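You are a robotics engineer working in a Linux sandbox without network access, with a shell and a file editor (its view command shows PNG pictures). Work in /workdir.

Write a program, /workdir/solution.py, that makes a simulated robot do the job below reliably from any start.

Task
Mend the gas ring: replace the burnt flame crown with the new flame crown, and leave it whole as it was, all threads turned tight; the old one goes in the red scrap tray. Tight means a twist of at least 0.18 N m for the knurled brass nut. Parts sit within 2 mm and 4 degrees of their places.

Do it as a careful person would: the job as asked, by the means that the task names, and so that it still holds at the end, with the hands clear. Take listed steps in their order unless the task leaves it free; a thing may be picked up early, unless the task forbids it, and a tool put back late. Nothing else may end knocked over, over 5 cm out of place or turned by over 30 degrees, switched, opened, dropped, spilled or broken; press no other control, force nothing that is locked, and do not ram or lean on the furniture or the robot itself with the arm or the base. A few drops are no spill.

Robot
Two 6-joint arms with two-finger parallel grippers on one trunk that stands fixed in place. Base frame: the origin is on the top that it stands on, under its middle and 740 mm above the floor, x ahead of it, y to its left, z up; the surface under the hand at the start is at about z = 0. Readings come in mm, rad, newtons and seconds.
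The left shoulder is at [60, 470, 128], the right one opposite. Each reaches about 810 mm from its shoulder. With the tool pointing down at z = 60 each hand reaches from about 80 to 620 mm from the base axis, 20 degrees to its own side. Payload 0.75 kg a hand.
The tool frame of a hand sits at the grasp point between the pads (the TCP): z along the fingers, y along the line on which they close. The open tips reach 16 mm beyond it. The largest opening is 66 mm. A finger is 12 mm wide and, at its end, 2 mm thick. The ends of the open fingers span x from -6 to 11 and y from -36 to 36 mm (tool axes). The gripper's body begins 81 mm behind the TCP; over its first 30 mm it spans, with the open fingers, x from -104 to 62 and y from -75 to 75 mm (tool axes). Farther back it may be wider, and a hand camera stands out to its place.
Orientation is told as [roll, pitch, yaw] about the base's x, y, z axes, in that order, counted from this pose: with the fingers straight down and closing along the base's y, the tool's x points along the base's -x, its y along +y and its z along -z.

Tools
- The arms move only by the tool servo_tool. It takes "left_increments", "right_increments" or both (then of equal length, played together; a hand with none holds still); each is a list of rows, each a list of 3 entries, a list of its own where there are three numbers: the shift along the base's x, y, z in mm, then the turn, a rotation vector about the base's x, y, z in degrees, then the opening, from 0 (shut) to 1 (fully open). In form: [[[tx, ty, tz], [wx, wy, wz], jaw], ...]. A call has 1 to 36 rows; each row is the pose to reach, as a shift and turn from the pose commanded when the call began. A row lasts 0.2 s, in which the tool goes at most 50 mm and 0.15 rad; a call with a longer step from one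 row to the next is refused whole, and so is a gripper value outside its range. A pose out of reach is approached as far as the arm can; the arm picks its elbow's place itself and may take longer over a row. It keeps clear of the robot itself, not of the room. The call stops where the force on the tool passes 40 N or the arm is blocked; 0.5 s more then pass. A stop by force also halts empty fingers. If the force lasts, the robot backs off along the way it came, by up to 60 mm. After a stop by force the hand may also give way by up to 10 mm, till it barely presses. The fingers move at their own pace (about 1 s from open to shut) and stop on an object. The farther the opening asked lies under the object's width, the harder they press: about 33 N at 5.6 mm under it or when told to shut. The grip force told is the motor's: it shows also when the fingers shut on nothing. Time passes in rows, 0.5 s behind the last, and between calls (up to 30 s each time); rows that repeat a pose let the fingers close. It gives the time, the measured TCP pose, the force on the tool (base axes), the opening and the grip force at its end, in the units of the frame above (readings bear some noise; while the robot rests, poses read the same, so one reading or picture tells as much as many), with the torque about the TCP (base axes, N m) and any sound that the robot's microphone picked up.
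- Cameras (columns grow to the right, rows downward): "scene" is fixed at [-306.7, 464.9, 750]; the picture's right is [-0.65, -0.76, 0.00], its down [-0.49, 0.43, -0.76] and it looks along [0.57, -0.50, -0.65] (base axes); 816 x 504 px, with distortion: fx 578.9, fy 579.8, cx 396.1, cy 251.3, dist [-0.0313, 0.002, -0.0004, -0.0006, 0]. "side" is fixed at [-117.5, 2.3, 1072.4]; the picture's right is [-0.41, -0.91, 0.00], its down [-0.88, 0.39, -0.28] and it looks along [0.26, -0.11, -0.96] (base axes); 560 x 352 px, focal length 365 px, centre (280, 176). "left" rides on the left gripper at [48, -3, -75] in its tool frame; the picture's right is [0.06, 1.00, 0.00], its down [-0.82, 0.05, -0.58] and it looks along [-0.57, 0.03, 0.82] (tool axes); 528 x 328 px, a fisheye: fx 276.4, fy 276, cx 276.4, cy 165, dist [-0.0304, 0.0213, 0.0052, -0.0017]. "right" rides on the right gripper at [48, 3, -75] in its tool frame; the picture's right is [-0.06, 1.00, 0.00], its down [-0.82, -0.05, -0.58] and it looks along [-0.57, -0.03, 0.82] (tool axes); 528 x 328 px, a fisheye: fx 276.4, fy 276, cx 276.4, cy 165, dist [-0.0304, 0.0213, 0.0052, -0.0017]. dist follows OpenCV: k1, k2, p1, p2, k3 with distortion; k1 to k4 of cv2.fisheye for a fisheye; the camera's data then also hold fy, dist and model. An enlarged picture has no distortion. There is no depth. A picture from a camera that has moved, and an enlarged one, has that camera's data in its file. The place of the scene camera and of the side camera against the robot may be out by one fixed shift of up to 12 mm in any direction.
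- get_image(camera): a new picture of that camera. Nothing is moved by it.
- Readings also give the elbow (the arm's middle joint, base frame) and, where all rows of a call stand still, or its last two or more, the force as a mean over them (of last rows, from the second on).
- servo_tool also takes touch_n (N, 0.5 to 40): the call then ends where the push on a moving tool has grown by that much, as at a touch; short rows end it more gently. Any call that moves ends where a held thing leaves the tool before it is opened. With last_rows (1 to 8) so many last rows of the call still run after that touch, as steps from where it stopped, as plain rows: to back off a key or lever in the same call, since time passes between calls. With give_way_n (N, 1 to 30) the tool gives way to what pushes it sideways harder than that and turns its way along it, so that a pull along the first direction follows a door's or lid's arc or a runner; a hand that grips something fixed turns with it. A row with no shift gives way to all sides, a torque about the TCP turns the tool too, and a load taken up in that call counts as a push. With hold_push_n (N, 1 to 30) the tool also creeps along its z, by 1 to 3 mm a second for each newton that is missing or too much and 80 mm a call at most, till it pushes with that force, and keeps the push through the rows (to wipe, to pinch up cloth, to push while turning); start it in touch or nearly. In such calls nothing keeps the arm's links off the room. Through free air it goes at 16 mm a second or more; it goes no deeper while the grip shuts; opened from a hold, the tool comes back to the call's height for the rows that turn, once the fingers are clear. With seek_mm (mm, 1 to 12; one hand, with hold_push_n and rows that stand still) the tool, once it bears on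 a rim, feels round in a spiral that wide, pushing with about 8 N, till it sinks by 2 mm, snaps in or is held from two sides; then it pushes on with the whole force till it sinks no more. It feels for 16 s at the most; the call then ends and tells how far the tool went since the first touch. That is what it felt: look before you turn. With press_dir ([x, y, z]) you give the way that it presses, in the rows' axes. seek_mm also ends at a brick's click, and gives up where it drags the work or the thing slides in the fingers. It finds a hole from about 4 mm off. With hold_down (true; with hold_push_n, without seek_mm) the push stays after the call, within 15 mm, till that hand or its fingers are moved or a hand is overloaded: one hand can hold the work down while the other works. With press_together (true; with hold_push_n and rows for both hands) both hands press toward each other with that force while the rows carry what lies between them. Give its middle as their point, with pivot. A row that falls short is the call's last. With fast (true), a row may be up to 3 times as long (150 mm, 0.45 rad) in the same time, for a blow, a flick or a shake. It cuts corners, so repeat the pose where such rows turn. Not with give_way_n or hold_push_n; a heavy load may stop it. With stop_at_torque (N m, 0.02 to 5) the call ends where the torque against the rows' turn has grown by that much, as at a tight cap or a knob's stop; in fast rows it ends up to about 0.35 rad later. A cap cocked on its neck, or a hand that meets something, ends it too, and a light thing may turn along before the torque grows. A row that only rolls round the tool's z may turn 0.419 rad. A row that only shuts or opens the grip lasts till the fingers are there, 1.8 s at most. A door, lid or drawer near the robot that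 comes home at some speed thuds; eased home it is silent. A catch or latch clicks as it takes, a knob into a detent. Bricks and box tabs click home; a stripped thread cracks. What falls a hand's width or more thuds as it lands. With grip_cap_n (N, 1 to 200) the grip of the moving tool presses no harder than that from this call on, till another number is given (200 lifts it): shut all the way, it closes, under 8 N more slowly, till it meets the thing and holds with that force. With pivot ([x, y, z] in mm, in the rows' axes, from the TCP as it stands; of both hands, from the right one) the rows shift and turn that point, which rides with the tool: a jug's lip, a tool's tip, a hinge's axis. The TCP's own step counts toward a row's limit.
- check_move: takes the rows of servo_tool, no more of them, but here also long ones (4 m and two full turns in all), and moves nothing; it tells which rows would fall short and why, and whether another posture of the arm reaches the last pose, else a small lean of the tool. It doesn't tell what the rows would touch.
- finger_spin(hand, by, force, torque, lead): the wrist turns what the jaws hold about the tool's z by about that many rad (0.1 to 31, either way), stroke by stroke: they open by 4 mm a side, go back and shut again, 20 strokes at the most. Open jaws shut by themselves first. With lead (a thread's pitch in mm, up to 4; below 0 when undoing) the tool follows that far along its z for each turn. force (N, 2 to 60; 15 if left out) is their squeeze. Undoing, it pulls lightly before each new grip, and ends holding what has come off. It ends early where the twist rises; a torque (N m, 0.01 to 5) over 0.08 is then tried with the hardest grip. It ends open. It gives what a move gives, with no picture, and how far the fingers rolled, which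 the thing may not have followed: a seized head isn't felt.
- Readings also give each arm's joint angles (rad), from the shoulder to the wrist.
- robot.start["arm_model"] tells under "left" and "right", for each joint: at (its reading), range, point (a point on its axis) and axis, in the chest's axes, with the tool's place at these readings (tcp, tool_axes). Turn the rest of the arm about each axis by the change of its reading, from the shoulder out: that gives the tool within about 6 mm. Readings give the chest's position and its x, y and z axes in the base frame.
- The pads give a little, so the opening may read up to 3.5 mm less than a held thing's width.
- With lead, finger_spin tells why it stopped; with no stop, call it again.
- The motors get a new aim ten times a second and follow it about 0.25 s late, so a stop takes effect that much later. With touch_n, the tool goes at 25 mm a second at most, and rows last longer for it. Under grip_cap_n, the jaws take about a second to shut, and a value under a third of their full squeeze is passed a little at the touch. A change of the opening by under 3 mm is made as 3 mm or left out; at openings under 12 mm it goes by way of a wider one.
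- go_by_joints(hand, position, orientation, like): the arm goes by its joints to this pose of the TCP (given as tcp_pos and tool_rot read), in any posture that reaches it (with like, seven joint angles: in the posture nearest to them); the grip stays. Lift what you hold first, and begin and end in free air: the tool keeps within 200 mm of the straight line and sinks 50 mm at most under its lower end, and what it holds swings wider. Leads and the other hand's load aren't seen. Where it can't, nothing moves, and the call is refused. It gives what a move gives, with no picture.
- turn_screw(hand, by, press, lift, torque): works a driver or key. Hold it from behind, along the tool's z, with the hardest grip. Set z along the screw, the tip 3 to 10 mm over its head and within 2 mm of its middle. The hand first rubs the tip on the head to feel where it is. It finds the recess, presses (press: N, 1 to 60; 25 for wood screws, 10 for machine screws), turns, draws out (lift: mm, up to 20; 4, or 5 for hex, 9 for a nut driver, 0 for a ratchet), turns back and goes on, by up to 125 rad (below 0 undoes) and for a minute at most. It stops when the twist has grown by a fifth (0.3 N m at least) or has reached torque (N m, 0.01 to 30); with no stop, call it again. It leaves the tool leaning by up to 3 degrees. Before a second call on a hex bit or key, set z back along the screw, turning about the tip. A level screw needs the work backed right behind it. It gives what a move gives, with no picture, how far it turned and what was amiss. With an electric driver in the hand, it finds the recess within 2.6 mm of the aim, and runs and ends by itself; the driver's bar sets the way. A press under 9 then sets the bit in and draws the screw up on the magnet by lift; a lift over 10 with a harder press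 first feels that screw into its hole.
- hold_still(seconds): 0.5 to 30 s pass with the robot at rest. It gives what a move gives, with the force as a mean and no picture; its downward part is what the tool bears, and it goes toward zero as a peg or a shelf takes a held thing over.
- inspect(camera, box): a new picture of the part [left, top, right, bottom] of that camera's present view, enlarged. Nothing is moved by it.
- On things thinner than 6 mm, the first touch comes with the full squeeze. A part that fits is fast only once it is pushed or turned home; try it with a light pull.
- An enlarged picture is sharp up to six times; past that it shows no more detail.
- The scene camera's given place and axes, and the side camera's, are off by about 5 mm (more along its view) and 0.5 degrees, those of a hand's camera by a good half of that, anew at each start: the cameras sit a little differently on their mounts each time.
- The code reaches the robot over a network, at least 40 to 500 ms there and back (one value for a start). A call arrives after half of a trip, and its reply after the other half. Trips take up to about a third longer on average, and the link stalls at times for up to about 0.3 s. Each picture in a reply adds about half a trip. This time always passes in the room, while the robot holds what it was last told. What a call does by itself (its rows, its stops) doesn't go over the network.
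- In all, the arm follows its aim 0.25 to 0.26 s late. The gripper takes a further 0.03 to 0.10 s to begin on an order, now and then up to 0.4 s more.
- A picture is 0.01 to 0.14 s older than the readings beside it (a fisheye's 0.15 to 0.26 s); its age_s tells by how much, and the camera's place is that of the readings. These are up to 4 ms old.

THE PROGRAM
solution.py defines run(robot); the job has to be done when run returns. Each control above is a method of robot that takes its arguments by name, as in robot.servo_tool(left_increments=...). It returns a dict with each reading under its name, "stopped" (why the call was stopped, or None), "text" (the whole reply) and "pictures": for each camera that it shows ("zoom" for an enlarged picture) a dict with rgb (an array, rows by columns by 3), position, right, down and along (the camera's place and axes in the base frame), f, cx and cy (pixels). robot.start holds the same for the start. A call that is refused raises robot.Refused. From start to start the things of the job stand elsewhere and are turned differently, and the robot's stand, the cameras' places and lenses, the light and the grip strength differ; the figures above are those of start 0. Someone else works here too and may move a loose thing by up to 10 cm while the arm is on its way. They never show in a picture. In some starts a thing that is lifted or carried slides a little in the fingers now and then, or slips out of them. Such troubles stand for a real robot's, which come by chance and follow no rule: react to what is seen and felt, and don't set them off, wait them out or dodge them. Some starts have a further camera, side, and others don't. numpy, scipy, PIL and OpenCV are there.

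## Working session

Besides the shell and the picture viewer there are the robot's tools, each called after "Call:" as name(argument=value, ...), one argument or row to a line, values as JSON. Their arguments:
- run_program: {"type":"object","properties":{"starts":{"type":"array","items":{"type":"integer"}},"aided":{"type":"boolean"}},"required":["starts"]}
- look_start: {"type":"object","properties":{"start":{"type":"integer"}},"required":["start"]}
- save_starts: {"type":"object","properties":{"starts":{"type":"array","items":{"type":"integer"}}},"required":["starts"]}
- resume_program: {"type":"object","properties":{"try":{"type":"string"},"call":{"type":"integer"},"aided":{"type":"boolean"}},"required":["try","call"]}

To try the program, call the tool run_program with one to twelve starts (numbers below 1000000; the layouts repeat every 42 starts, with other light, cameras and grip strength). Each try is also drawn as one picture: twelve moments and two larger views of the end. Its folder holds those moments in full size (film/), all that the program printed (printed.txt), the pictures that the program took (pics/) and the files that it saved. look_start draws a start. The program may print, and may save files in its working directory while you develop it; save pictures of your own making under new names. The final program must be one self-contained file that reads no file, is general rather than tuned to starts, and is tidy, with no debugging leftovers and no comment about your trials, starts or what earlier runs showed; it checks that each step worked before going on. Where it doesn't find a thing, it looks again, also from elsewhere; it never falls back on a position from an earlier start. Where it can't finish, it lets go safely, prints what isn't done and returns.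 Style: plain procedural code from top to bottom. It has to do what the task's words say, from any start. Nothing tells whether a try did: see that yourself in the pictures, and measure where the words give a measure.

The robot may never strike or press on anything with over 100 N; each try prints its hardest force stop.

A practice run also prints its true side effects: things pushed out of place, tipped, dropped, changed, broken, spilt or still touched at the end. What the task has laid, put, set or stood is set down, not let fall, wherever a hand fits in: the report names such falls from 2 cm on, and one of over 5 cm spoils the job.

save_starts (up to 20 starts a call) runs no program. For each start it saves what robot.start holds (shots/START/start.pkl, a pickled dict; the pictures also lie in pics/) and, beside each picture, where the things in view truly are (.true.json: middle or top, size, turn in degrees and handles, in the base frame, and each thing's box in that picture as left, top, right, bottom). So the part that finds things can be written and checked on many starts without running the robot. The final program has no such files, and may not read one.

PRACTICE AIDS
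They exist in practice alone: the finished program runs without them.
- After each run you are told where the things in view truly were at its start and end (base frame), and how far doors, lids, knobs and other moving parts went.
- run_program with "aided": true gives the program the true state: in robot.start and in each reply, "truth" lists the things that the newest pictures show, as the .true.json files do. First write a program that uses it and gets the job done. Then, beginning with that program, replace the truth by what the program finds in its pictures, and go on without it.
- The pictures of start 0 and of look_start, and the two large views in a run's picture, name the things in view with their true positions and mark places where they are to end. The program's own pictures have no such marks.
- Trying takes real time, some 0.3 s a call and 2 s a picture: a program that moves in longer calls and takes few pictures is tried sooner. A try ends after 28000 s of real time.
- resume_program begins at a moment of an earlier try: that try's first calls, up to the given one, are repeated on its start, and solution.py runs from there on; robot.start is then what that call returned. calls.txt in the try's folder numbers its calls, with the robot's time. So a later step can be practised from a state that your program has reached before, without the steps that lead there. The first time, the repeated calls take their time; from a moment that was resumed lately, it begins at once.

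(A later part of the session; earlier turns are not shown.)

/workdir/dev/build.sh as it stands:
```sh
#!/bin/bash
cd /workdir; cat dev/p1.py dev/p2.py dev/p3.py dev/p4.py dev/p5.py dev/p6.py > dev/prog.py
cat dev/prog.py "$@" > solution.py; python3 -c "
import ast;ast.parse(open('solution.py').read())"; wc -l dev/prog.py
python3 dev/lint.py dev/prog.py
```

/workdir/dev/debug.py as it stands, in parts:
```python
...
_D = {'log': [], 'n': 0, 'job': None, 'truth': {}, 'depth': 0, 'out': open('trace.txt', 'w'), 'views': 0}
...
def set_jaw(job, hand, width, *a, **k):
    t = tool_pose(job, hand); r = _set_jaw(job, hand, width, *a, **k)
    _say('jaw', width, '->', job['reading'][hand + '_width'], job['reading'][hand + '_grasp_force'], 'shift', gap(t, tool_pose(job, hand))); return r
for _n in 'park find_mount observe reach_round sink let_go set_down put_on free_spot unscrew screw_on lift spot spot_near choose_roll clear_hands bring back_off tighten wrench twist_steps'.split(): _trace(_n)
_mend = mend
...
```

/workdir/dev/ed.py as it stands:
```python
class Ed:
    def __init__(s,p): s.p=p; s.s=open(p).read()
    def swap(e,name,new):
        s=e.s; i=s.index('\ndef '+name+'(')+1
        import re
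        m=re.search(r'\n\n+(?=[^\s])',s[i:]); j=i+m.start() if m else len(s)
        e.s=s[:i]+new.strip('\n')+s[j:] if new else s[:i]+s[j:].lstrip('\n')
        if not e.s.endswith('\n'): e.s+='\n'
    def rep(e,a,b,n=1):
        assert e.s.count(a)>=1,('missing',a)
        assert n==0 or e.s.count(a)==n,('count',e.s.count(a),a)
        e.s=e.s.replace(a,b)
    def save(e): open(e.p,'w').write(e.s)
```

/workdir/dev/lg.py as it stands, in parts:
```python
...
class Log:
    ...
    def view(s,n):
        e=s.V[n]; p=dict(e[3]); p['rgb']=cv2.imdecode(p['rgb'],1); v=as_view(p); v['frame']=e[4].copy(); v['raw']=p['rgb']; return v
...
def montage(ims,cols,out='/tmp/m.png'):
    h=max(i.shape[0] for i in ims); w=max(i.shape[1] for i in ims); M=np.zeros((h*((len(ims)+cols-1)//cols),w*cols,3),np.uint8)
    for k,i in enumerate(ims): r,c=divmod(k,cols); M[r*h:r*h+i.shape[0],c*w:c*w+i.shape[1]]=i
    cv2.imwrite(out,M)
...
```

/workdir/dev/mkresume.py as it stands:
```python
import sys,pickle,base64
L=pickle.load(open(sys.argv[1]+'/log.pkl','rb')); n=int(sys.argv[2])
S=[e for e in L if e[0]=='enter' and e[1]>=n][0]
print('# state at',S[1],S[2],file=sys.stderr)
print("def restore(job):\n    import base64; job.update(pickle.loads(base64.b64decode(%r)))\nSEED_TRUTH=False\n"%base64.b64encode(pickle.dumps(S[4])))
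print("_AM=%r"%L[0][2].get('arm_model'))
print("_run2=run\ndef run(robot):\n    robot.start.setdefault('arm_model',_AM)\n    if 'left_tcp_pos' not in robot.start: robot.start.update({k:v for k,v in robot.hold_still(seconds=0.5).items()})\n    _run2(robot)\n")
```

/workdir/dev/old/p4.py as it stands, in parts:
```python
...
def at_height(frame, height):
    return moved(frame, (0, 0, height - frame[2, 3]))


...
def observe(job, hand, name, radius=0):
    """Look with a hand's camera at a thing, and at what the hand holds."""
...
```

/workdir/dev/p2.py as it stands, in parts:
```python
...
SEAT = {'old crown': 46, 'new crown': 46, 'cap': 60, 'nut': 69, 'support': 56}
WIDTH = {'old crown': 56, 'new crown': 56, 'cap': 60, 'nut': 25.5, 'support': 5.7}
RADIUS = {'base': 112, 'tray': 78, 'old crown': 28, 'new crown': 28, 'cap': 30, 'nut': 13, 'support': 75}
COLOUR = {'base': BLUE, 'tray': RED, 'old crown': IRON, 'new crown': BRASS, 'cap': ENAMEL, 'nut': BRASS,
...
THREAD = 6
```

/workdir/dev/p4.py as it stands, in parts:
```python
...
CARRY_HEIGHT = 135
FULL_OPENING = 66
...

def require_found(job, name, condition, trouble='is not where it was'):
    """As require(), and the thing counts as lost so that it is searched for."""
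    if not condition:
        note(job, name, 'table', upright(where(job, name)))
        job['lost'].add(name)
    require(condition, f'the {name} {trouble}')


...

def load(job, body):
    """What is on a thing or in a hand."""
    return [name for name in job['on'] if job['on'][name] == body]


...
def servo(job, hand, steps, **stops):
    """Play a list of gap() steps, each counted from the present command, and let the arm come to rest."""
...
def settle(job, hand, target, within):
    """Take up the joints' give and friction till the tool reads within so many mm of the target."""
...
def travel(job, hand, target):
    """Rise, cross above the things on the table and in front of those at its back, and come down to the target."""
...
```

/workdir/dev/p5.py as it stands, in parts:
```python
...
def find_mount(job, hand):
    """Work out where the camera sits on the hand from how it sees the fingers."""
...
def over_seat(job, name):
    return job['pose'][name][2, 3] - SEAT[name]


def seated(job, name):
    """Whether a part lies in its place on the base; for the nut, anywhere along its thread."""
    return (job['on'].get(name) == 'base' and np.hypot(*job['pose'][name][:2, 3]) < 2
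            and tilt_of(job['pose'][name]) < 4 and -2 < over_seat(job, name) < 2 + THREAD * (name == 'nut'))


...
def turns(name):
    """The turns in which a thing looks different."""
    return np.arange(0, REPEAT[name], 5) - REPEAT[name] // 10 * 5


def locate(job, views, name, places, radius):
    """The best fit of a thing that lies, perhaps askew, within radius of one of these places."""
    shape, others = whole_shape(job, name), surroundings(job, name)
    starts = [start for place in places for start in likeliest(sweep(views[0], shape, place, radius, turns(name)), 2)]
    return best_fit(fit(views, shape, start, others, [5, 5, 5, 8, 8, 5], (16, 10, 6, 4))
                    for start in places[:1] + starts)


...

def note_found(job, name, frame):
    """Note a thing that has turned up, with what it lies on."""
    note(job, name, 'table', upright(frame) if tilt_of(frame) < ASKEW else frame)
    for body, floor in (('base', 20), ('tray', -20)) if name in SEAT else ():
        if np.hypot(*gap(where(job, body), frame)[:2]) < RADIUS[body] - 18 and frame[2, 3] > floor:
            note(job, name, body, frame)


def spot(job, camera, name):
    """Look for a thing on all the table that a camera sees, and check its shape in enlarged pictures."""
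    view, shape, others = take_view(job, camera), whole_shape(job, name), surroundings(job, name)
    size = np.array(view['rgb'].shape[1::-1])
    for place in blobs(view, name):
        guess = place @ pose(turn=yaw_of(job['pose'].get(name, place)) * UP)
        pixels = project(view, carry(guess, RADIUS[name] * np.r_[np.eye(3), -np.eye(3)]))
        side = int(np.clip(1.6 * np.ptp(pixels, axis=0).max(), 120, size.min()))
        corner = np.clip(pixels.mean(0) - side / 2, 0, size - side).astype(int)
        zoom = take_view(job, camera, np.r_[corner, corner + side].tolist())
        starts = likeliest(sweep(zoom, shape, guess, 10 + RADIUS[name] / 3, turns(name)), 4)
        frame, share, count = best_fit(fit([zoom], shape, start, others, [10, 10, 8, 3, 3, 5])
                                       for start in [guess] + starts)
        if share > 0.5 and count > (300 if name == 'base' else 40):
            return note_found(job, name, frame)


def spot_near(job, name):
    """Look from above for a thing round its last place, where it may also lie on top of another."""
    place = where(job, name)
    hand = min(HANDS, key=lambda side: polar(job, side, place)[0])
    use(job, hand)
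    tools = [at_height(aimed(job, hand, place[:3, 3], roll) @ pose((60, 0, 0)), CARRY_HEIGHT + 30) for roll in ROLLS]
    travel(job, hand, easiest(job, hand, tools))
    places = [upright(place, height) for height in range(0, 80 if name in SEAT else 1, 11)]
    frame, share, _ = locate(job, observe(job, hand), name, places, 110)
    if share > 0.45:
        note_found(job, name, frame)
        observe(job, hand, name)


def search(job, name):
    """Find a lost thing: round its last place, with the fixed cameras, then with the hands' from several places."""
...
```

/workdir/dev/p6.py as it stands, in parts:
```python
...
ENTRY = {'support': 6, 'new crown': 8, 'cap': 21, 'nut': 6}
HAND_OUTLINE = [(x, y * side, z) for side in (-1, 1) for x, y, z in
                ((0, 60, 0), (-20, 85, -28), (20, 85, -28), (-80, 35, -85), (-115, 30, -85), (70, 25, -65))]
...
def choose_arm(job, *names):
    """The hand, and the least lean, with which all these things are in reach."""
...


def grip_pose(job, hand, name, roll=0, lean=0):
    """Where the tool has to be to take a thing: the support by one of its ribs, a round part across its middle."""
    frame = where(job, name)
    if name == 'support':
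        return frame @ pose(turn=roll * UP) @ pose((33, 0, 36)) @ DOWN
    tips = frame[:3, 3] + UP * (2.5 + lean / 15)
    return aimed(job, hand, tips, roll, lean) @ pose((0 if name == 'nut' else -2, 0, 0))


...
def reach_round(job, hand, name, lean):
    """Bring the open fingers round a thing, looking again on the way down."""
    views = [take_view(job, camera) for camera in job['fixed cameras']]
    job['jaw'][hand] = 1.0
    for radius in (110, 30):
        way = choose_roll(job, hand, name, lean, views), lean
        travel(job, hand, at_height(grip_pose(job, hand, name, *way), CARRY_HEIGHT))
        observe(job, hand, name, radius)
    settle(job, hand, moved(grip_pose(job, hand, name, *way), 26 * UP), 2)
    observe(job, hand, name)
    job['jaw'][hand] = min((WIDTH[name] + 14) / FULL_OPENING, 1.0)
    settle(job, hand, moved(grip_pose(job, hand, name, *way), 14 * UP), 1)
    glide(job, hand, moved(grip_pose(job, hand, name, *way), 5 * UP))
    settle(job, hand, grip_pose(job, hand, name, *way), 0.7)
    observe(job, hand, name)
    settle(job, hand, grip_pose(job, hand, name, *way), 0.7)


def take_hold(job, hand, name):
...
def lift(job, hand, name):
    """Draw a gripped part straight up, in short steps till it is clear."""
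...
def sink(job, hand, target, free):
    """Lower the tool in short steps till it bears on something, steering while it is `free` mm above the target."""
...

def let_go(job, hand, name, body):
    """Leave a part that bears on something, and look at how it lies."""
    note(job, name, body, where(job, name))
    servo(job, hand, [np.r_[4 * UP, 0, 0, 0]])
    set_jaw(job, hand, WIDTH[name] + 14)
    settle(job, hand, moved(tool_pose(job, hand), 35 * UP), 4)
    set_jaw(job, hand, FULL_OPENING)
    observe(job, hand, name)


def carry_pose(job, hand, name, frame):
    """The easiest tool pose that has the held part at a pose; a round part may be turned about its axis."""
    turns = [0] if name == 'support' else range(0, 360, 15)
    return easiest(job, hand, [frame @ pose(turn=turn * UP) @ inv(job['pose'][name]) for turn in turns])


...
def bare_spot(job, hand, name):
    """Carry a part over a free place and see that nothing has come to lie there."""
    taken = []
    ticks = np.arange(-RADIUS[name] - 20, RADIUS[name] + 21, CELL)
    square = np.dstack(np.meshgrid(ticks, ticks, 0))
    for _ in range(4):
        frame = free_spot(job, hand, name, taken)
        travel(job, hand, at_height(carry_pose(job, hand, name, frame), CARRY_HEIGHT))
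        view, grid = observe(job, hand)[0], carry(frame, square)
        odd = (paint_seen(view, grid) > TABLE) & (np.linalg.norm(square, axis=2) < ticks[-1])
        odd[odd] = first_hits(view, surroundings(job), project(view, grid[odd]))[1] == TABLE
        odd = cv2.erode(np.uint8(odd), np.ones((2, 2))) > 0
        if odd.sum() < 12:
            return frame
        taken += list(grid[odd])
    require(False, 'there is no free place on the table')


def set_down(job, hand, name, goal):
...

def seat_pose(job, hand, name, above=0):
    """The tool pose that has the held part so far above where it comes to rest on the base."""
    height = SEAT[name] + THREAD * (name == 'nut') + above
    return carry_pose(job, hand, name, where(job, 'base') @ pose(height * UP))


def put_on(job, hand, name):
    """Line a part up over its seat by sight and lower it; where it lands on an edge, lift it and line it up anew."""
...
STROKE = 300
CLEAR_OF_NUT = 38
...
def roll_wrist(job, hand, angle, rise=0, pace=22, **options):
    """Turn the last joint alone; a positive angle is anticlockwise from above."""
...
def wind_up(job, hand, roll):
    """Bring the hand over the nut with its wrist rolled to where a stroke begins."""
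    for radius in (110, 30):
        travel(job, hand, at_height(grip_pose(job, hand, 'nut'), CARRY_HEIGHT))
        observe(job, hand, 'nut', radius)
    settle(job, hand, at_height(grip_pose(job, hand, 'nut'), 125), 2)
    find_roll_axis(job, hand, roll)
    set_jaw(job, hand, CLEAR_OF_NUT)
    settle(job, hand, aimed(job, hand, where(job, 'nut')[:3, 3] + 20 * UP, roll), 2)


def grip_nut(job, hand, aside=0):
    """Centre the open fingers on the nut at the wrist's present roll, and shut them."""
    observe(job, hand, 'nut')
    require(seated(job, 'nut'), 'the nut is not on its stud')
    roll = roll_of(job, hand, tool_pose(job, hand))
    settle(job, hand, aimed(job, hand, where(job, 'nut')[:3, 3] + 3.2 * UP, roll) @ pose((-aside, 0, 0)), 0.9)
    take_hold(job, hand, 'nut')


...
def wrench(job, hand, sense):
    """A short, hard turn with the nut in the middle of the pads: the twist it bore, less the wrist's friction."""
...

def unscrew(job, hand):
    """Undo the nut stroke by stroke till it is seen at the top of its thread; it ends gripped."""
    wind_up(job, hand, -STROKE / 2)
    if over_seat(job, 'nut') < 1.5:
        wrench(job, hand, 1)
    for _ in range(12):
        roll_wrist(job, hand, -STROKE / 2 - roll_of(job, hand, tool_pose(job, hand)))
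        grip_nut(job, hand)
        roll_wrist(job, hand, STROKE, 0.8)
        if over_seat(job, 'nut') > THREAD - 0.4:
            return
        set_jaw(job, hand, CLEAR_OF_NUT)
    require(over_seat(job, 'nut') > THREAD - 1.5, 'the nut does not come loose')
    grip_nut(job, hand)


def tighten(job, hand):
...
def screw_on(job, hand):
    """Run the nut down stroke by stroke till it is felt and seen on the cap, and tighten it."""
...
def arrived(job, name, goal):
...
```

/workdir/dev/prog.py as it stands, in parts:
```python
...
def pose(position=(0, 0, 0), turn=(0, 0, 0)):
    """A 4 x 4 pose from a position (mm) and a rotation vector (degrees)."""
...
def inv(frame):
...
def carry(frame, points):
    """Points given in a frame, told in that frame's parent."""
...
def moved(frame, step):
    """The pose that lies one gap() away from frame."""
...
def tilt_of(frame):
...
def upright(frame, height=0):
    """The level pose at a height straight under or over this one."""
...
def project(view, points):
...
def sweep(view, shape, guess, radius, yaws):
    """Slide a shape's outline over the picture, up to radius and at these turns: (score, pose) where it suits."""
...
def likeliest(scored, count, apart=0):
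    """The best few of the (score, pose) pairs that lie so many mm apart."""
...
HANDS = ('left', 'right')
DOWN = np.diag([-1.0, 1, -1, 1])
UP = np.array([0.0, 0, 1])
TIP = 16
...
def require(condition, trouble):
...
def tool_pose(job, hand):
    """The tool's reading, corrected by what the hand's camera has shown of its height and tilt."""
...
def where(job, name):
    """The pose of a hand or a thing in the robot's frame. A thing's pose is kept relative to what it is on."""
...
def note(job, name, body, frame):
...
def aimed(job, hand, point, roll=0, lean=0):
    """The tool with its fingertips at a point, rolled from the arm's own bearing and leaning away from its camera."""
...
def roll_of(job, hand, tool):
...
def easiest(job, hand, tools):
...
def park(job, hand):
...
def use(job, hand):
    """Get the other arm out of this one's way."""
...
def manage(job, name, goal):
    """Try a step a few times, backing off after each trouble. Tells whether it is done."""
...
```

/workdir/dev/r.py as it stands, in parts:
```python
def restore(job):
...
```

```bash
cd /workdir; export OPENBLAS_NUM_THREADS=1; grep -m1 "unscrew" runs/023_start1/trace.txt; python3 dev/steps.py runs/023_start1 right 66 160 | awk '$3>=9' | cut -c1-175; python3 dev/steps.py runs/023_start1 right 145 160 | cut -c1-175; grep -m1 "unscrew" runs/023_start14/trace.txt; python3 dev/steps.py runs/023_start14 left 66 150 | awk '$3>=9' | cut -c1-175
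```

```text
  67   unscrew  right
69 2.6 10 cmd [178.1  80.1   1.6   2.4  -2.9 -14.9] mov [176.4  82.9   3.9   3.1  -3.3 -14.8] F [ -2.1  -4.1   0.0] 65.9
76 4.9 21 cmd [  0.0   0.0   0.0  -0.4  -0.6 150.0] mov [  3.5  -0.5 -10.2   1.0   2.8 149.2] F [  2.9   4.7  -0.2] 65.9
77 2.5 9 cmd [  0.0   0.0   0.0   3.6 -20.7 -147.7] mov [ -3.5  -1.2   6.0   1.4 -24.6 -145.8] F [ -1.3  -2.5   0.1] 65.9
78 2.4 9 cmd [  0.0   0.0   0.0   3.2 -21.9 -148.2] mov [  0.4   2.1  -3.7   1.3 -25.0 -148.1] F [  2.4   4.0   0.2] 65.9
111 3.8 16 cmd [  0.0   0.0   0.8  25.6 -33.0 297.1] mov [  0.0  -0.1   0.8  -6.2   5.5 -59.7] F [ -1.0  -2.3   3.1] 24.4
113 3.9 16 cmd [  0.0   0.0   0.0 -25.6  33.0 -297.4] mov [ -0.6   1.6   0.1   6.2  -5.5  59.8] F [ -0.5  -0.8   0.1] 38.5
121 3.9 16 cmd [  0.0   0.0   0.8  23.8 -38.3 296.6] mov [ -2.3  -0.6   0.9  -6.2   6.2 -59.3] F [ -0.4   1.7   0.2] 24.4
123 3.9 16 cmd [  0.0   0.0   0.0 -23.9  38.4 -297.3] mov [ -0.6  -0.1   0.9   5.8  -5.6  59.1] F [  2.4   2.8  -0.6] 38.5
129 3.8 16 cmd [  0.0   0.0   0.8  26.4 -32.4 297.1] mov [ -1.8  -0.1   0.8  -6.6   5.6 -59.8] F [ -1.0   0.2   1.8] 24.4
131 3.8 16 cmd [  0.0   0.0   0.0 -26.4  32.4 -296.6] mov [  1.4   0.6   0.0   6.4  -5.8  60.5] F [  1.0   2.5  -0.1] 38.5
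136 3.9 16 cmd [  0.0   0.0   0.8  28.2 -31.5 297.0] mov [ -2.4  -0.5   0.7  -6.7   5.4 -59.6] F [  0.5   2.5   2.2] 24.4
138 3.8 16 cmd [  0.0   0.0   0.0 -28.2  31.5 -297.0] mov [  0.5  -0.6   0.3   6.5  -5.1  59.9] F [  0.7   1.3  -0.5] 38.5
142 3.9 16 cmd [  0.0   0.0   0.8  28.2 -31.5 297.0] mov [ -0.6   0.3   0.5  -6.8   5.4 -59.9] F [  0.8   3.2   2.6] 24.1
144 3.8 16 cmd [  0.0   0.0   0.0 -28.2  31.5 -297.0] mov [  0.8  -0.2   0.8   6.6  -5.4  60.0] F [  2.3   1.8   1.2] 38.1
152 3.8 16 cmd [  0.0   0.0   0.8  25.4 -38.1 296.5] mov [ -3.6  -1.7   0.6  -6.7   6.1 -59.1] F [  0.6   0.3   2.6] 24.4
154 3.9 16 cmd [  0.0   0.0   0.0 -25.5  38.2 -297.3] mov [  0.3   0.3   1.0   6.2  -6.2  58.7] F [  1.9   2.2   0.8] 38.5
159 3.8 16 cmd [  0.0   0.0   0.8  26.0 -33.8 297.0] mov [ -3.7  -2.7   0.8  -7.3   5.6 -59.7] F [ -2.5  -2.1   1.5] 24.4
147 2.1 3 cmd [ -1.3  -0.7  -0.0  -0.2   0.4  -0.0] mov [ -0.1  -0.3  -0.2  -0.1   0.1  -0.1] F [  1.9   3.0   1.1] 38.1
148 1.3 3 cmd [ -1.2  -0.4  -0.0  -0.1   0.3  -0.0] mov [ -1.8  -1.3  -0.1  -0.4   0.5  -0.2] F [  1.1   1.1  -0.8] 38.1
149 1.3 3 cmd [  0.6   0.9  -1.0   1.3  -1.1   0.6] mov [  0.6   1.0  -4.1   0.7  -0.4  -0.2] F [  2.3   3.8  -0.7] 38.1
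150 1.2 3 cmd [  0.0  -0.1   3.6   0.4  -0.2   0.0] mov [  0.0  -0.1   2.7   0.6  -0.5   0.2] F [  2.4   3.5  -0.2] 38.1
151 1.5 3 cmd [  0.0   0.0   0.0   0.0   0.0   0.0] mov [  0.5  -0.6   0.3  -0.1   0.0  -0.0] F [  2.8   2.8   0.1] 24.4
152 3.8 16 cmd [  0.0   0.0   0.8  25.4 -38.1 296.5] mov [ -3.6  -1.7   0.6  -6.7   6.1 -59.1] F [  0.6   0.3   2.6] 24.4
153 1.5 3 cmd [  0.0   0.0   0.0   0.0   0.0   0.0] mov [  1.6   2.2   0.0   0.7  -0.5   0.2] F [  1.2   3.1  -0.5] 38.5
154 3.9 16 cmd [  0.0   0.0   0.0 -25.5  38.2 -297.3] mov [  0.3   0.3   1.0   6.2  -6.2  58.7] F [  1.9   2.2   0.8] 38.5
157 2.2 3 cmd [ -0.4  -2.9  -0.0  -0.8   0.1   0.0] mov [ -0.3  -2.1  -0.2  -0.7   0.2  -0.1] F [  1.9   2.0  -0.3] 38.5
158 1.5 3 cmd [  0.0   0.0   0.0   0.0   0.0   0.0] mov [  0.0  -1.0   0.0  -0.5  -0.2  -0.2] F [  0.5   2.1   0.1] 24.4
159 3.8 16 cmd [  0.0   0.0   0.8  26.0 -33.8 297.0] mov [ -3.7  -2.7   0.8  -7.3   5.6 -59.7] F [ -2.5  -2.1   1.5] 24.4
160 1.5 3 cmd [  0.0   0.0   0.0   0.0   0.0   0.0] mov [  1.7   1.2   0.3   0.4  -0.4   0.1] F [ -0.7   0.1  -1.4] 38.5
  63   unscrew  left
73 5.0 21 cmd [  0.0   0.0   0.0   0.6  -2.2 150.2] mov [ -0.1   1.5  -0.2   1.7  -5.0 149.3] F [ -2.9   5.2  -1.3] 66.0
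74 2.7 9 cmd [  0.0   0.0   0.0   0.9   9.9 -148.7] mov [  0.1  -0.9  -0.9  -0.4  12.7 -147.7] F [ -0.4   0.3   0.8] 66.0
75 2.7 9 cmd [  0.0   0.0   0.0   0.6  10.0 -150.7] mov [  0.3  -0.1  -0.1  -0.8  13.2 -150.3] F [ -0.3   0.4  -0.4] 66.0
109 4.0 16 cmd [  0.0   0.0   0.8  -4.7  13.6 299.7] mov [  0.4   0.1   0.9   0.6  -1.4 -60.1] F [ -0.4   3.3   0.7] 24.4
111 4.1 16 cmd [  0.0   0.0   0.0   4.7 -13.7 -299.8] mov [  0.3  -0.5  -0.1  -0.8   1.4  60.4] F [  0.2  -2.2   0.9] 38.5
116 4.1 16 cmd [  0.0   0.0   0.8  -4.2  12.1 299.7] mov [  1.4   0.7   0.8   0.5  -1.0 -60.2] F [  1.0  -1.0   1.4] 24.4
118 4.0 16 cmd [  0.0   0.0   0.0   4.2 -12.1 -299.6] mov [ -0.9  -0.6   0.3  -0.4   0.9  60.8] F [  1.3  -1.6   0.7] 38.4
122 4.1 16 cmd [  0.0   0.0   0.8  -4.2  12.1 299.7] mov [  0.9   0.3   0.6   0.5  -0.8 -60.8] F [  0.1   0.5  -0.1] 24.3
124 4.1 16 cmd [  0.0   0.0   0.0   4.2 -12.1 -299.9] mov [ -1.0   0.8  -0.5  -0.1   1.2  60.1] F [ -0.3  -1.3  -1.2] 38.4
128 4.1 16 cmd [  0.0   0.0   0.8  -4.2  12.1 299.7] mov [  1.4   0.8   0.8   0.3  -0.9 -60.3] F [  0.2   1.6  -1.8] 24.3
130 4.0 16 cmd [  0.0   0.0   0.0   4.2 -12.1 -299.6] mov [ -0.4  -1.3   0.1  -0.4   0.8  60.5] F [  0.5  -1.5   0.6] 38.4
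137 4.0 16 cmd [  0.0   0.0   0.8  -4.2  21.2 299.2] mov [  0.6   0.2   0.8  -0.1  -2.2 -60.3] F [  0.9  -3.7  -0.6] 24.2
139 4.0 16 cmd [  0.0   0.0   0.0   4.2 -21.2 -299.4] mov [ -0.1   1.2   1.2   0.2   2.2  60.2] F [  0.9  -1.1  -0.8] 38.2
```

```bash
cd /workdir; export OPENBLAS_NUM_THREADS=1; python3 - <<'E'
import sys; sys.path.insert(0,'dev')
from ed import Ed
e=Ed('dev/p2.py')
e.rep("RADIUS = {","HEIGHT = {'old crown': 14, 'new crown': 14, 'cap': 9, 'nut': 13}\nRADIUS = {")
e.save()
e=Ed('dev/p5.py')
e.rep('''def note_found(job, name, frame):''','''def postures(name, place):
    """The ways in which a thing can lie at a place on the table: flat, and the nut also on its side."""
    side = pose((-HEIGHT['nut'] / 2, 0, WIDTH['nut'] / 2), (0, 90, 0))
    return [place] + [place @ pose(turn=heading * UP) @ side for heading in range(0, 180, 20) if name == 'nut']


def note_found(job, name, frame):''')
e.rep('''    places = [upright(place, height) for height in range(0, 80 if name in SEAT else 1, 11)]
''','''    places = postures(name, place) + [upright(place, height) for height in range(11, 80, 11) if name in SEAT]
''')
e.rep('''        starts = likeliest(sweep(zoom, shape, guess, 10 + RADIUS[name] / 3, turns(name)), 4)
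''','''        starts = [start for posture in postures(name, guess)
                  for start in likeliest(sweep(zoom, shape, posture, 10 + RADIUS[name] / 3, turns(name)), 4)]
''')
e.save()
e=Ed('dev/p6.py')
e.rep('''    tips = frame[:3, 3] + UP * (2.5 + lean / 15)
    return aimed(job, hand, tips, roll, lean) @ pose((0 if name == 'nut' else -2, 0, 0))
''','''    tips = frame[:3, 3] + (frame[:3, 2] - UP) * HEIGHT[name] / 2 + UP * (1.5 + lean / 12)
    return aimed(job, hand, tips, roll, lean) @ pose((-PAD_MIDDLE, 0, 0))
''')
e.rep("HAND_OUTLINE = ","PAD_MIDDLE = 2\nTIPPED_OVER = inv(pose(10 * UP, (0, -42, 0)) @ DOWN @ pose(-TIP * UP))\nHAND_OUTLINE = ")
e.swap('carry_pose','''def on_side(job, name):
    """Whether a held part was picked up lying on its side."""
    return tilt_of(job['pose'][name]) < 125


def carry_pose(job, hand, name, frame):
    """The easiest tool pose that has the held part at a pose; a round part may be turned about its axis.

    A part that lay on its side is only leant so far over that it settles on a face when it is let go."""
    held = TIPPED_OVER if on_side(job, name) else job['pose'][name]
    angles = [0] if name == 'support' else range(0, 360, 15)
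    return easiest(job, hand, [frame @ pose(turn=angle * UP) @ inv(held) for angle in angles])
''')
e.rep('''    note(job, name, body, where(job, name))
    servo''','''    note(job, name, body, upright(where(job, name)) if body == 'table' else where(job, name))
    servo''')
e.swap('unscrew','''def unscrew(job, hand):
    """Undo the nut stroke by stroke till it is seen at the top of its thread, and take a fresh grip on it."""
    wind_up(job, hand, -STROKE / 2)
    if over_seat(job, 'nut') < 1.5:
        wrench(job, hand, 1)
    for _ in range(12):
        roll_wrist(job, hand, -STROKE / 2 - roll_of(job, hand, tool_pose(job, hand)))
        grip_nut(job, hand)
        roll_wrist(job, hand, STROKE, 0.8)
        set_jaw(job, hand, CLEAR_OF_NUT)
        if over_seat(job, 'nut') > THREAD - 0.4:
            break
    roll_wrist(job, hand, -STROKE / 2)
    grip_nut(job, hand, PAD_MIDDLE, 1.5)
    require(over_seat(job, 'nut') > THREAD - 1.5, 'the nut does not come loose')
''')
e.rep("def grip_nut(job, hand, aside=0):","def grip_nut(job, hand, aside=0, above=3.2):")
e.rep("+ 3.2 * UP, roll)","+ above * UP, roll)")
e.swap('bring','''def pick_up(job, name, goal):
    hand, lean = choose_arm(job, name, goal)
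    use(job, hand)
    if name == 'nut' and seated(job, name):
        unscrew(job, hand)
    else:
        reach_round(job, hand, name, lean)
        take_hold(job, hand, name)
    lift(job, hand, name)


def bring(job, name, goal):
    """One step of the job, from wherever the part is now."""
    for hand in HANDS:
        if hand not in job['mount']:
            park(job, hand)
            find_mount(job, hand)
    for thing in ('base', 'tray', 'new crown', name):
        search(job, thing)
    if not arrived(job, name, goal):
        if job['on'][name] not in HANDS:
            pick_up(job, name, goal if tilt_of(where(job, name)) < 60 else 'table')
        if on_side(job, name) and goal != 'table':
            set_down(job, job['busy'], name, 'table')
            pick_up(job, name, goal)
        if goal == 'base':
            put_on(job, job['busy'], name)
        else:
            set_down(job, job['busy'], name, goal)
        require(arrived(job, name, goal), f'the {name} does not lie right')
    if (name, goal) == ('nut', 'base'):
        use(job, choose_arm(job, name)[0])
        screw_on(job, job['busy'])
''')
e.save()
E
dev/build.sh dev/debug.py; cat > dev/t.py <<'E'
import sys,copy,time; sys.path.insert(0,'dev')
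from lg import *
g=Log('runs/023_start26'); n=257
job=copy.deepcopy(g.job(n)); V=[g.view(n),g.view(n+1)]
place=where(job,'nut'); t=time.time()
for p in postures('nut',place)+[upright(place,h) for h in (11,22)]:
    f,q,c=locate(job,V,'nut',[p],110); print('%.2f %d'%(q,c),carry(f,(0,0,6.5)),f[:3,2])
print(time.time()-t)
ims=[]
for n in [k for k in g.V if k>560 and g.V[k][3]['f']>500][:40:5]:
    v=g.view(n); p=project(v,(335,263,12)).astype(int)
    if (p>70).all() and (p<450).all(): ims.append(cv2.resize(v['raw'][p[1]-70:p[1]+70,p[0]-70:p[0]+70,::-1],None,fx=2.4,fy=2.4,interpolation=cv2.INTER_CUBIC))
montage(ims[:6],3)
E
python3 dev/t.py; cat dev/tspot.py | head -30
```

```text
1135 dev/prog.py
unused: ['run'] long lines: []
0.45 52 [338.86 261.68   7.68] [ 0.06 -0.09  0.99]
0.62 51 [336.83 263.7   15.05] [-0.91  0.41  0.05]
0.37 51 [337.03 263.46  12.85] [-0.98 -0.14  0.14]
0.43 51 [336.87 263.53  15.27] [-0.89 -0.34  0.29]
0.33 54 [333.64 257.94  11.45] [-0.68 -0.73 -0.02]
0.40 65 [341.08 268.62  11.84] [-0.46 -0.89 -0.  ]
0.40 49 [338.2  261.86  12.46] [-0.05 -0.97 -0.23]
0.33 51 [338.48 262.67  12.27] [ 0.24 -0.96 -0.15]
0.63 48 [336.44 263.62  15.45] [ 0.72 -0.69 -0.03]
0.73 49 [336.38 263.82  16.1 ] [ 0.82 -0.58  0.  ]
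0.52 53 [334.1  265.3   18.12] [ 0.13 -0.09  0.99]
0.52 59 [329.05 268.92  27.68] [-0.08  0.02  1.  ]
0.7608556747436523
import sys,json,glob,time; sys.path.insert(0,'dev')
from lg import *
for r in sys.argv[1:]:
    g=Log(r); out={}
    for e in g.L:
        if e[0]!='zoomof': continue
        _,n,cam,name,m=e; t0=time.time()
        job=g.job(n); T=g.V[n][6]['support' if name=='base' else name]; view,zoom=g.view(m),g.view(n)
        B=blobs(view,name); d=[np.linalg.norm(b[:2,3]-T[0]) for b in B]
        if not B or min(d)>90: s='none/%d'%len(B)
        else:
            k=int(np.argmin(d)); guess=B[k]; shape=whole_shape(job,name); others=surroundings(job,name)
            starts = likeliest(sweep(zoom, shape, guess, [], 10 + RADIUS[name] / 3, turns(name)), 4)
            F, share, count = best_fit(fit([zoom], shape, start, others, [10, 10, 8, 3, 3, 5]) for start in [guess] + starts)
            s='#%d %.0f>%.0f y%.0f q%.2f/%d'%(k,d[k],np.linalg.norm(F[:2,3]-T[0]),(yaw_of(F)-T[2]+REPEAT[name]/2)%REPEAT[name]-REPEAT[name]/2,share,count)
        out[cam]=out.get(cam,'')+' | %s %s'%(name[0],s)+(' %.0fs'%(time.time()-t0) if time.time()-t0>3 else '')
    for c in out: print(r[14:],c,out[c],flush=True)
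```

View /tmp/m.png

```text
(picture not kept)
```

```bash
cd /workdir; export OPENBLAS_NUM_THREADS=1; grep -m1 "bring  nut base" runs/023_start26/trace.txt; n=$(grep -m1 "bring  nut base" runs/023_start26/trace.txt | awk '{print $1}'); sed -i "s/S=\[e for e in L if e\[0\]=='enter' and e\[1\]>=n\]\[0\]/S=[e for e in L if e[0]=='enter' and e[1]>=n and (len(sys.argv)<4 or e[2]==sys.argv[3])][0]/" dev/mkresume.py; python3 dev/mkresume.py runs/023_start26 $n bring > dev/r.py; cat > dev/s.py <<'E'
def script(job):
    restore(job)
    print(manage(job, 'nut', 'base'))
E
dev/build.sh dev/debug.py dev/r.py dev/s.py
```

```text
 556  bring  nut base
1135 dev/prog.py
unused: ['run'] long lines: []# state at 556 bring
```

Call:
resume_program(
  try="023_start26",
  call=556,
  aided=true,
)

```text
start 26: the program ran to its end; ended at 1043 s after 258 calls; force stops 3, the hardest at 48 N; side effects: none; picture: runs/026_start26/film.png
truly, at the start (base frame, mm): cast iron gas ring middle [298.0, 61.0, 41.0], turned -59.0 degrees; new flame crown middle [434.0, 347.0, 7.0], turned 59.0 degrees; enamel burner cap middle [277.0, 95.0, 65.0], turned -59.0 degrees; pan support middle [277.0, 95.0, 75.0], turned -59.0 degrees; knurled brass nut middle [277.0, 95.0, 76.0], turned -59.0 degrees; burnt flame crown middle [277.0, 95.0, 53.0], turned -59.0 degrees; scrap top [265.0, -412.0, 4.0], turned -97.0 degrees; leaflet middle [580.0, 62.0, 133.0], turned -84.0 degrees; red scrap tray middle [265.0, -412.0, 13.0], turned -97.0 degrees
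truly, at the end (base frame, mm): cast iron gas ring middle [249.0, 70.0, 41.0], turned -64.0 degrees; new flame crown middle [434.0, 347.0, 7.0], turned 59.0 degrees; enamel burner cap middle [231.0, 106.0, 65.0], turned -64.0 degrees; pan support middle [112.0, 240.0, 19.0], turned -58.0 degrees; knurled brass nut middle [231.0, 106.0, 76.0], turned -54.0 degrees; burnt flame crown middle [231.0, 107.0, 53.0], turned -62.0 degrees; scrap top [266.0, -408.0, 4.0], turned -98.0 degrees; red scrap tray middle [266.0, -408.0, 13.0], turned -98.0 degrees; leaflet middle [610.0, 62.0, 133.0], turned -91.0 degrees
True
calls 258 cpu 20
```

```bash
cd /workdir; head -12 runs/026_start26/trace.txt | cut -c1-130; grep -E "STOPPED|TROUBLE|spot|= wrench" runs/026_start26/trace.txt | cut -c1-150 | head -30
```

```text
   0     TRUE ring ([249.0, 70.0], [0.0, 81.0], -64.0, 0)
   0     TRUE new crown ([434.0, 347.0], [0.0, 14.0], 59.0, 0)
   0     TRUE cap ([232.0, 105.0], [60.0, 69.0], -63.0, 0)
   0     TRUE support ([112.0, 240.0], [0.0, 38.0], -58.0, 0)
   0     TRUE nut ([312.0, 272.0], [0.0, 13.0], -19.0, 0)
   0     TRUE old crown ([231.0, 106.0], [46.0, 60.0], -62.0, 0)
   0     TRUE tray ([266.0, -408.0], [0.0, 25.0], -98.0, 0)
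   0     TRUE leaflet ([610.0, 62.0], [0.0, 265.0], -91.0, 0)
   0  bring  nut base
   0   reach_round  left nut 0
   2    choose_roll  left nut 0 [,]
   2    = choose_roll 0
 164    STOPPED servo_tool stopped in row 8 (left hand): the torque grew by the amount asked; the commanded pose is now the measured one
 208     = wrench 0.36
 234     = wrench 0.40
 258     = wrench 0.38
```

```bash
cd /workdir; export OPENBLAS_NUM_THREADS=1; python3 - <<'E'
import sys; sys.path.insert(0,'dev')
from ed import Ed
e=Ed('dev/p4.py')
e.swap('require_found','''def require_found(job, name, condition, trouble='is not where it was'):
    """As require(), and the thing counts as lost so that it is searched for."""
    if not condition:
        lose(job, name)
    require(condition, f'the {name} {trouble}')
''')
e.rep('''def load(job, body):''','''def lose(job, name):
    """Keep no more of a thing than the place on the table round which to look for it."""
    note(job, name, 'table', upright(where(job, name)))
    job['lost'].add(name)


def load(job, body):''')
e.save()
e=Ed('dev/p6.py')
e.rep("TIPPED_OVER = inv(pose(10 * UP, (0, -42, 0)) @ DOWN @ pose(-TIP * UP))\n","")
e.swap('on_side','')
e.swap('carry_pose','''def carry_pose(job, hand, name, frame):
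    """The easiest tool pose that has the held part at a pose; a round part may be turned about its axis."""
    angles = [0] if name == 'support' else range(0, 360, 15)
    return easiest(job, hand, [frame @ pose(turn=angle * UP) @ inv(job['pose'][name]) for angle in angles])
''')
e.swap('let_go','''def let_go(job, hand, name, body):
    """Leave a part that bears on something."""
    note(job, name, body, where(job, name))
    servo(job, hand, [np.r_[4 * UP, 0, 0, 0]])
    set_jaw(job, hand, WIDTH[name] + 14)
    settle(job, hand, moved(tool_pose(job, hand), 35 * UP), 4)
    set_jaw(job, hand, FULL_OPENING)
''')
e.rep('''def seat_pose(''','''def turn_over(job, name):
    """Give a fallen part a quarter turn: lean it so far over that it tips onto its next side when it is let go."""
    hand = choose_arm(job, name)[0]
    reach_round(job, hand, name, 0 if abs(tilt_of(where(job, name)) - 90) < 30 else -30)
    lift(job, hand, name)
    target = aimed(job, hand, bare_spot(job, hand, name)[:3, 3] + 12 * UP, 0, 42)
    travel(job, hand, moved(target, 16 * UP))
    sink(job, hand, target, 99)
    let_go(job, hand, name, 'table')
    lose(job, name)
    search(job, name)


def seat_pose(''')
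e.rep('''        travel(job, hand, at_height(carry_pose(job, hand, name, frame), CARRY_HEIGHT))
        view, grid''','''        tool = carry_pose(job, hand, name, frame)
        travel(job, hand, at_height(tool if tilt_of(tool) > 125 else aimed(job, hand, frame[:3, 3]), CARRY_HEIGHT))
        view, grid''')
e.rep('''    """Bring the open fingers round a thing, looking again on the way down."""
''','''    """Bring the open fingers round a thing, looking again on the way down, and shut them."""
    use(job, hand)
''')
e.rep('''    observe(job, hand, name)
    settle(job, hand, grip_pose(job, hand, name, *way), 0.7)
''','''    observe(job, hand, name)
    settle(job, hand, grip_pose(job, hand, name, *way), 0.7)
    take_hold(job, hand, name)
''')
e.swap('pick_up','''def pick_up(job, name, goal):
    hand, lean = choose_arm(job, name, goal)
    if name == 'nut' and seated(job, name):
        unscrew(job, hand)
    else:
        reach_round(job, hand, name, lean)
    lift(job, hand, name)
''')
e.rep('''where a stroke begins."""
''','''where a stroke begins."""
    use(job, hand)
''')
e.rep('''        if job['on'][name] not in HANDS:
            pick_up(job, name, goal if tilt_of(where(job, name)) < 60 else 'table')
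        if on_side(job, name) and goal != 'table':
            set_down(job, job['busy'], name, 'table')
            pick_up(job, name, goal)
''','''        if job['on'][name] not in HANDS:
            if tilt_of(where(job, name)) > 60:
                turn_over(job, name)
            pick_up(job, name, goal)
''')
e.rep('''        require(arrived(job, name, goal), f''','''        observe(job, job['busy'], name)
        require(arrived(job, name, goal), f''')
e.rep('''        use(job, choose_arm(job, name)[0])
        screw_on(job, job['busy'])
''','''        screw_on(job, choose_arm(job, name)[0])
''')
e.save()
e=Ed('dev/debug.py'); e.rep("spot spot_near","turn_over spot spot_near"); e.save()
E
cat > dev/s.py <<'E'
def script(job):
    print(manage(job, 'support', 'table'), manage(job, 'nut', 'table'))
    for k in range(2):
        turn_over(job, 'nut'); print('turned', _D['truth']['nut'], round(tilt_of(where(job, 'nut'))))
    try: bring(job, 'nut', 'base')
    except RuntimeError as x: print(x)
    print(_D['truth']['nut'])
E
dev/build.sh dev/debug.py dev/s.py
```

```text
1144 dev/prog.py
unused: ['run'] long lines: []
```

Call:
run_program(
  starts=[0,8],
  aided=true,
)

```text
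start 0: the program ran to its end; ended at 368 s after 297 calls; force stops 1, the hardest at 40 N; side effects: gr base is still touched; picture: runs/027_start0/film.png
truly, at the start (base frame, mm): cast iron gas ring middle [268.0, -57.0, 41.0], turned -117.0 degrees; new flame crown middle [196.0, 329.0, 7.0], turned 173.0 degrees; enamel burner cap middle [287.0, -21.0, 65.0], turned -117.0 degrees; pan support middle [287.0, -21.0, 75.0], turned -117.0 degrees; knurled brass nut middle [287.0, -21.0, 76.0], turned -117.0 degrees; burnt flame crown middle [287.0, -21.0, 53.0], turned -117.0 degrees; scrap top [304.0, -487.0, 4.0], turned -72.0 degrees; leaflet middle [534.0, -191.0, 133.0], turned -88.0 degrees; red scrap tray middle [304.0, -487.0, 13.0], turned -72.0 degrees
truly, at the end (base frame, mm): cast iron gas ring middle [268.0, -58.0, 41.0], turned -117.0 degrees; new flame crown middle [196.0, 329.0, 7.0], turned 173.0 degrees; enamel burner cap middle [287.0, -22.0, 65.0], turned -112.0 degrees; pan support middle [88.0, -139.0, 19.0], turned -115.0 degrees; knurled brass nut middle [330.0, -200.0, 7.0], turned 117.0 degrees; burnt flame crown middle [286.0, -22.0, 53.0], turned -115.0 degrees; scrap top [304.0, -487.0, 4.0], turned -72.0 degrees; leaflet middle [534.0, -191.0, 133.0], turned -88.0 degrees; short mould end middle [360.0, 482.0, 35.0], turned 0.0 degrees; red scrap tray middle [304.0, -487.0, 13.0], turned -72.0 degrees; short mould end middle [360.0, 538.0, 35.0], turned 0.0 degrees; draining block middle [360.0, 510.0, 10.0], turned -90.0 degrees
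Bringing the nut to the table: stopped in row 2 (right hand): the force on the tool passed its limit at 40 N (the readings are from after the stop); the commanded pose is now the measured one.
True True
RuntimeError: the hand met something
calls 297 cpu 15

start 8: the program ran to its end; ended at 334 s after 265 calls; force stops 0; side effects: gr base is still touched; picture: runs/027_start8/film.png
truly, at the start (base frame, mm): cast iron gas ring middle [218.0, -65.0, 41.0], turned -44.0 degrees; new flame crown middle [324.0, 211.0, 7.0], turned 53.0 degrees; enamel burner cap middle [189.0, -37.0, 65.0], turned -44.0 degrees; pan support middle [189.0, -37.0, 75.0], turned -44.0 degrees; knurled brass nut middle [189.0, -37.0, 76.0], turned -44.0 degrees; burnt flame crown middle [189.0, -37.0, 53.0], turned -44.0 degrees; scrap top [292.0, -403.0, 4.0], turned -85.0 degrees; leaflet middle [569.0, -122.0, 133.0], turned -99.0 degrees; red scrap tray middle [292.0, -403.0, 13.0], turned -85.0 degrees
truly, at the end (base frame, mm): cast iron gas ring middle [218.0, -65.0, 41.0], turned -44.0 degrees; new flame crown middle [324.0, 211.0, 7.0], turned 53.0 degrees; enamel burner cap middle [189.0, -37.0, 65.0], turned -44.0 degrees; pan support middle [66.0, -216.0, 19.0], turned -44.0 degrees; knurled brass nut middle [203.0, -218.0, 7.0], turned 134.0 degrees; burnt flame crown middle [189.0, -37.0, 53.0], turned -44.0 degrees; scrap top [292.0, -403.0, 4.0], turned -85.0 degrees; red scrap tray middle [292.0, -403.0, 13.0], turned -85.0 degrees; short mould end middle [360.0, 582.0, 35.0], turned 0.0 degrees; leaflet middle [569.0, -122.0, 133.0], turned -99.0 degrees; draining block middle [360.0, 610.0, 10.0], turned -90.0 degrees; short mould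 end middle [360.0, 638.0, 35.0], turned 0.0 degrees
Bringing the nut to the table: the nut slipped out of the fingers.
True True
RuntimeError: the hand met something
calls 265 cpu 16
```

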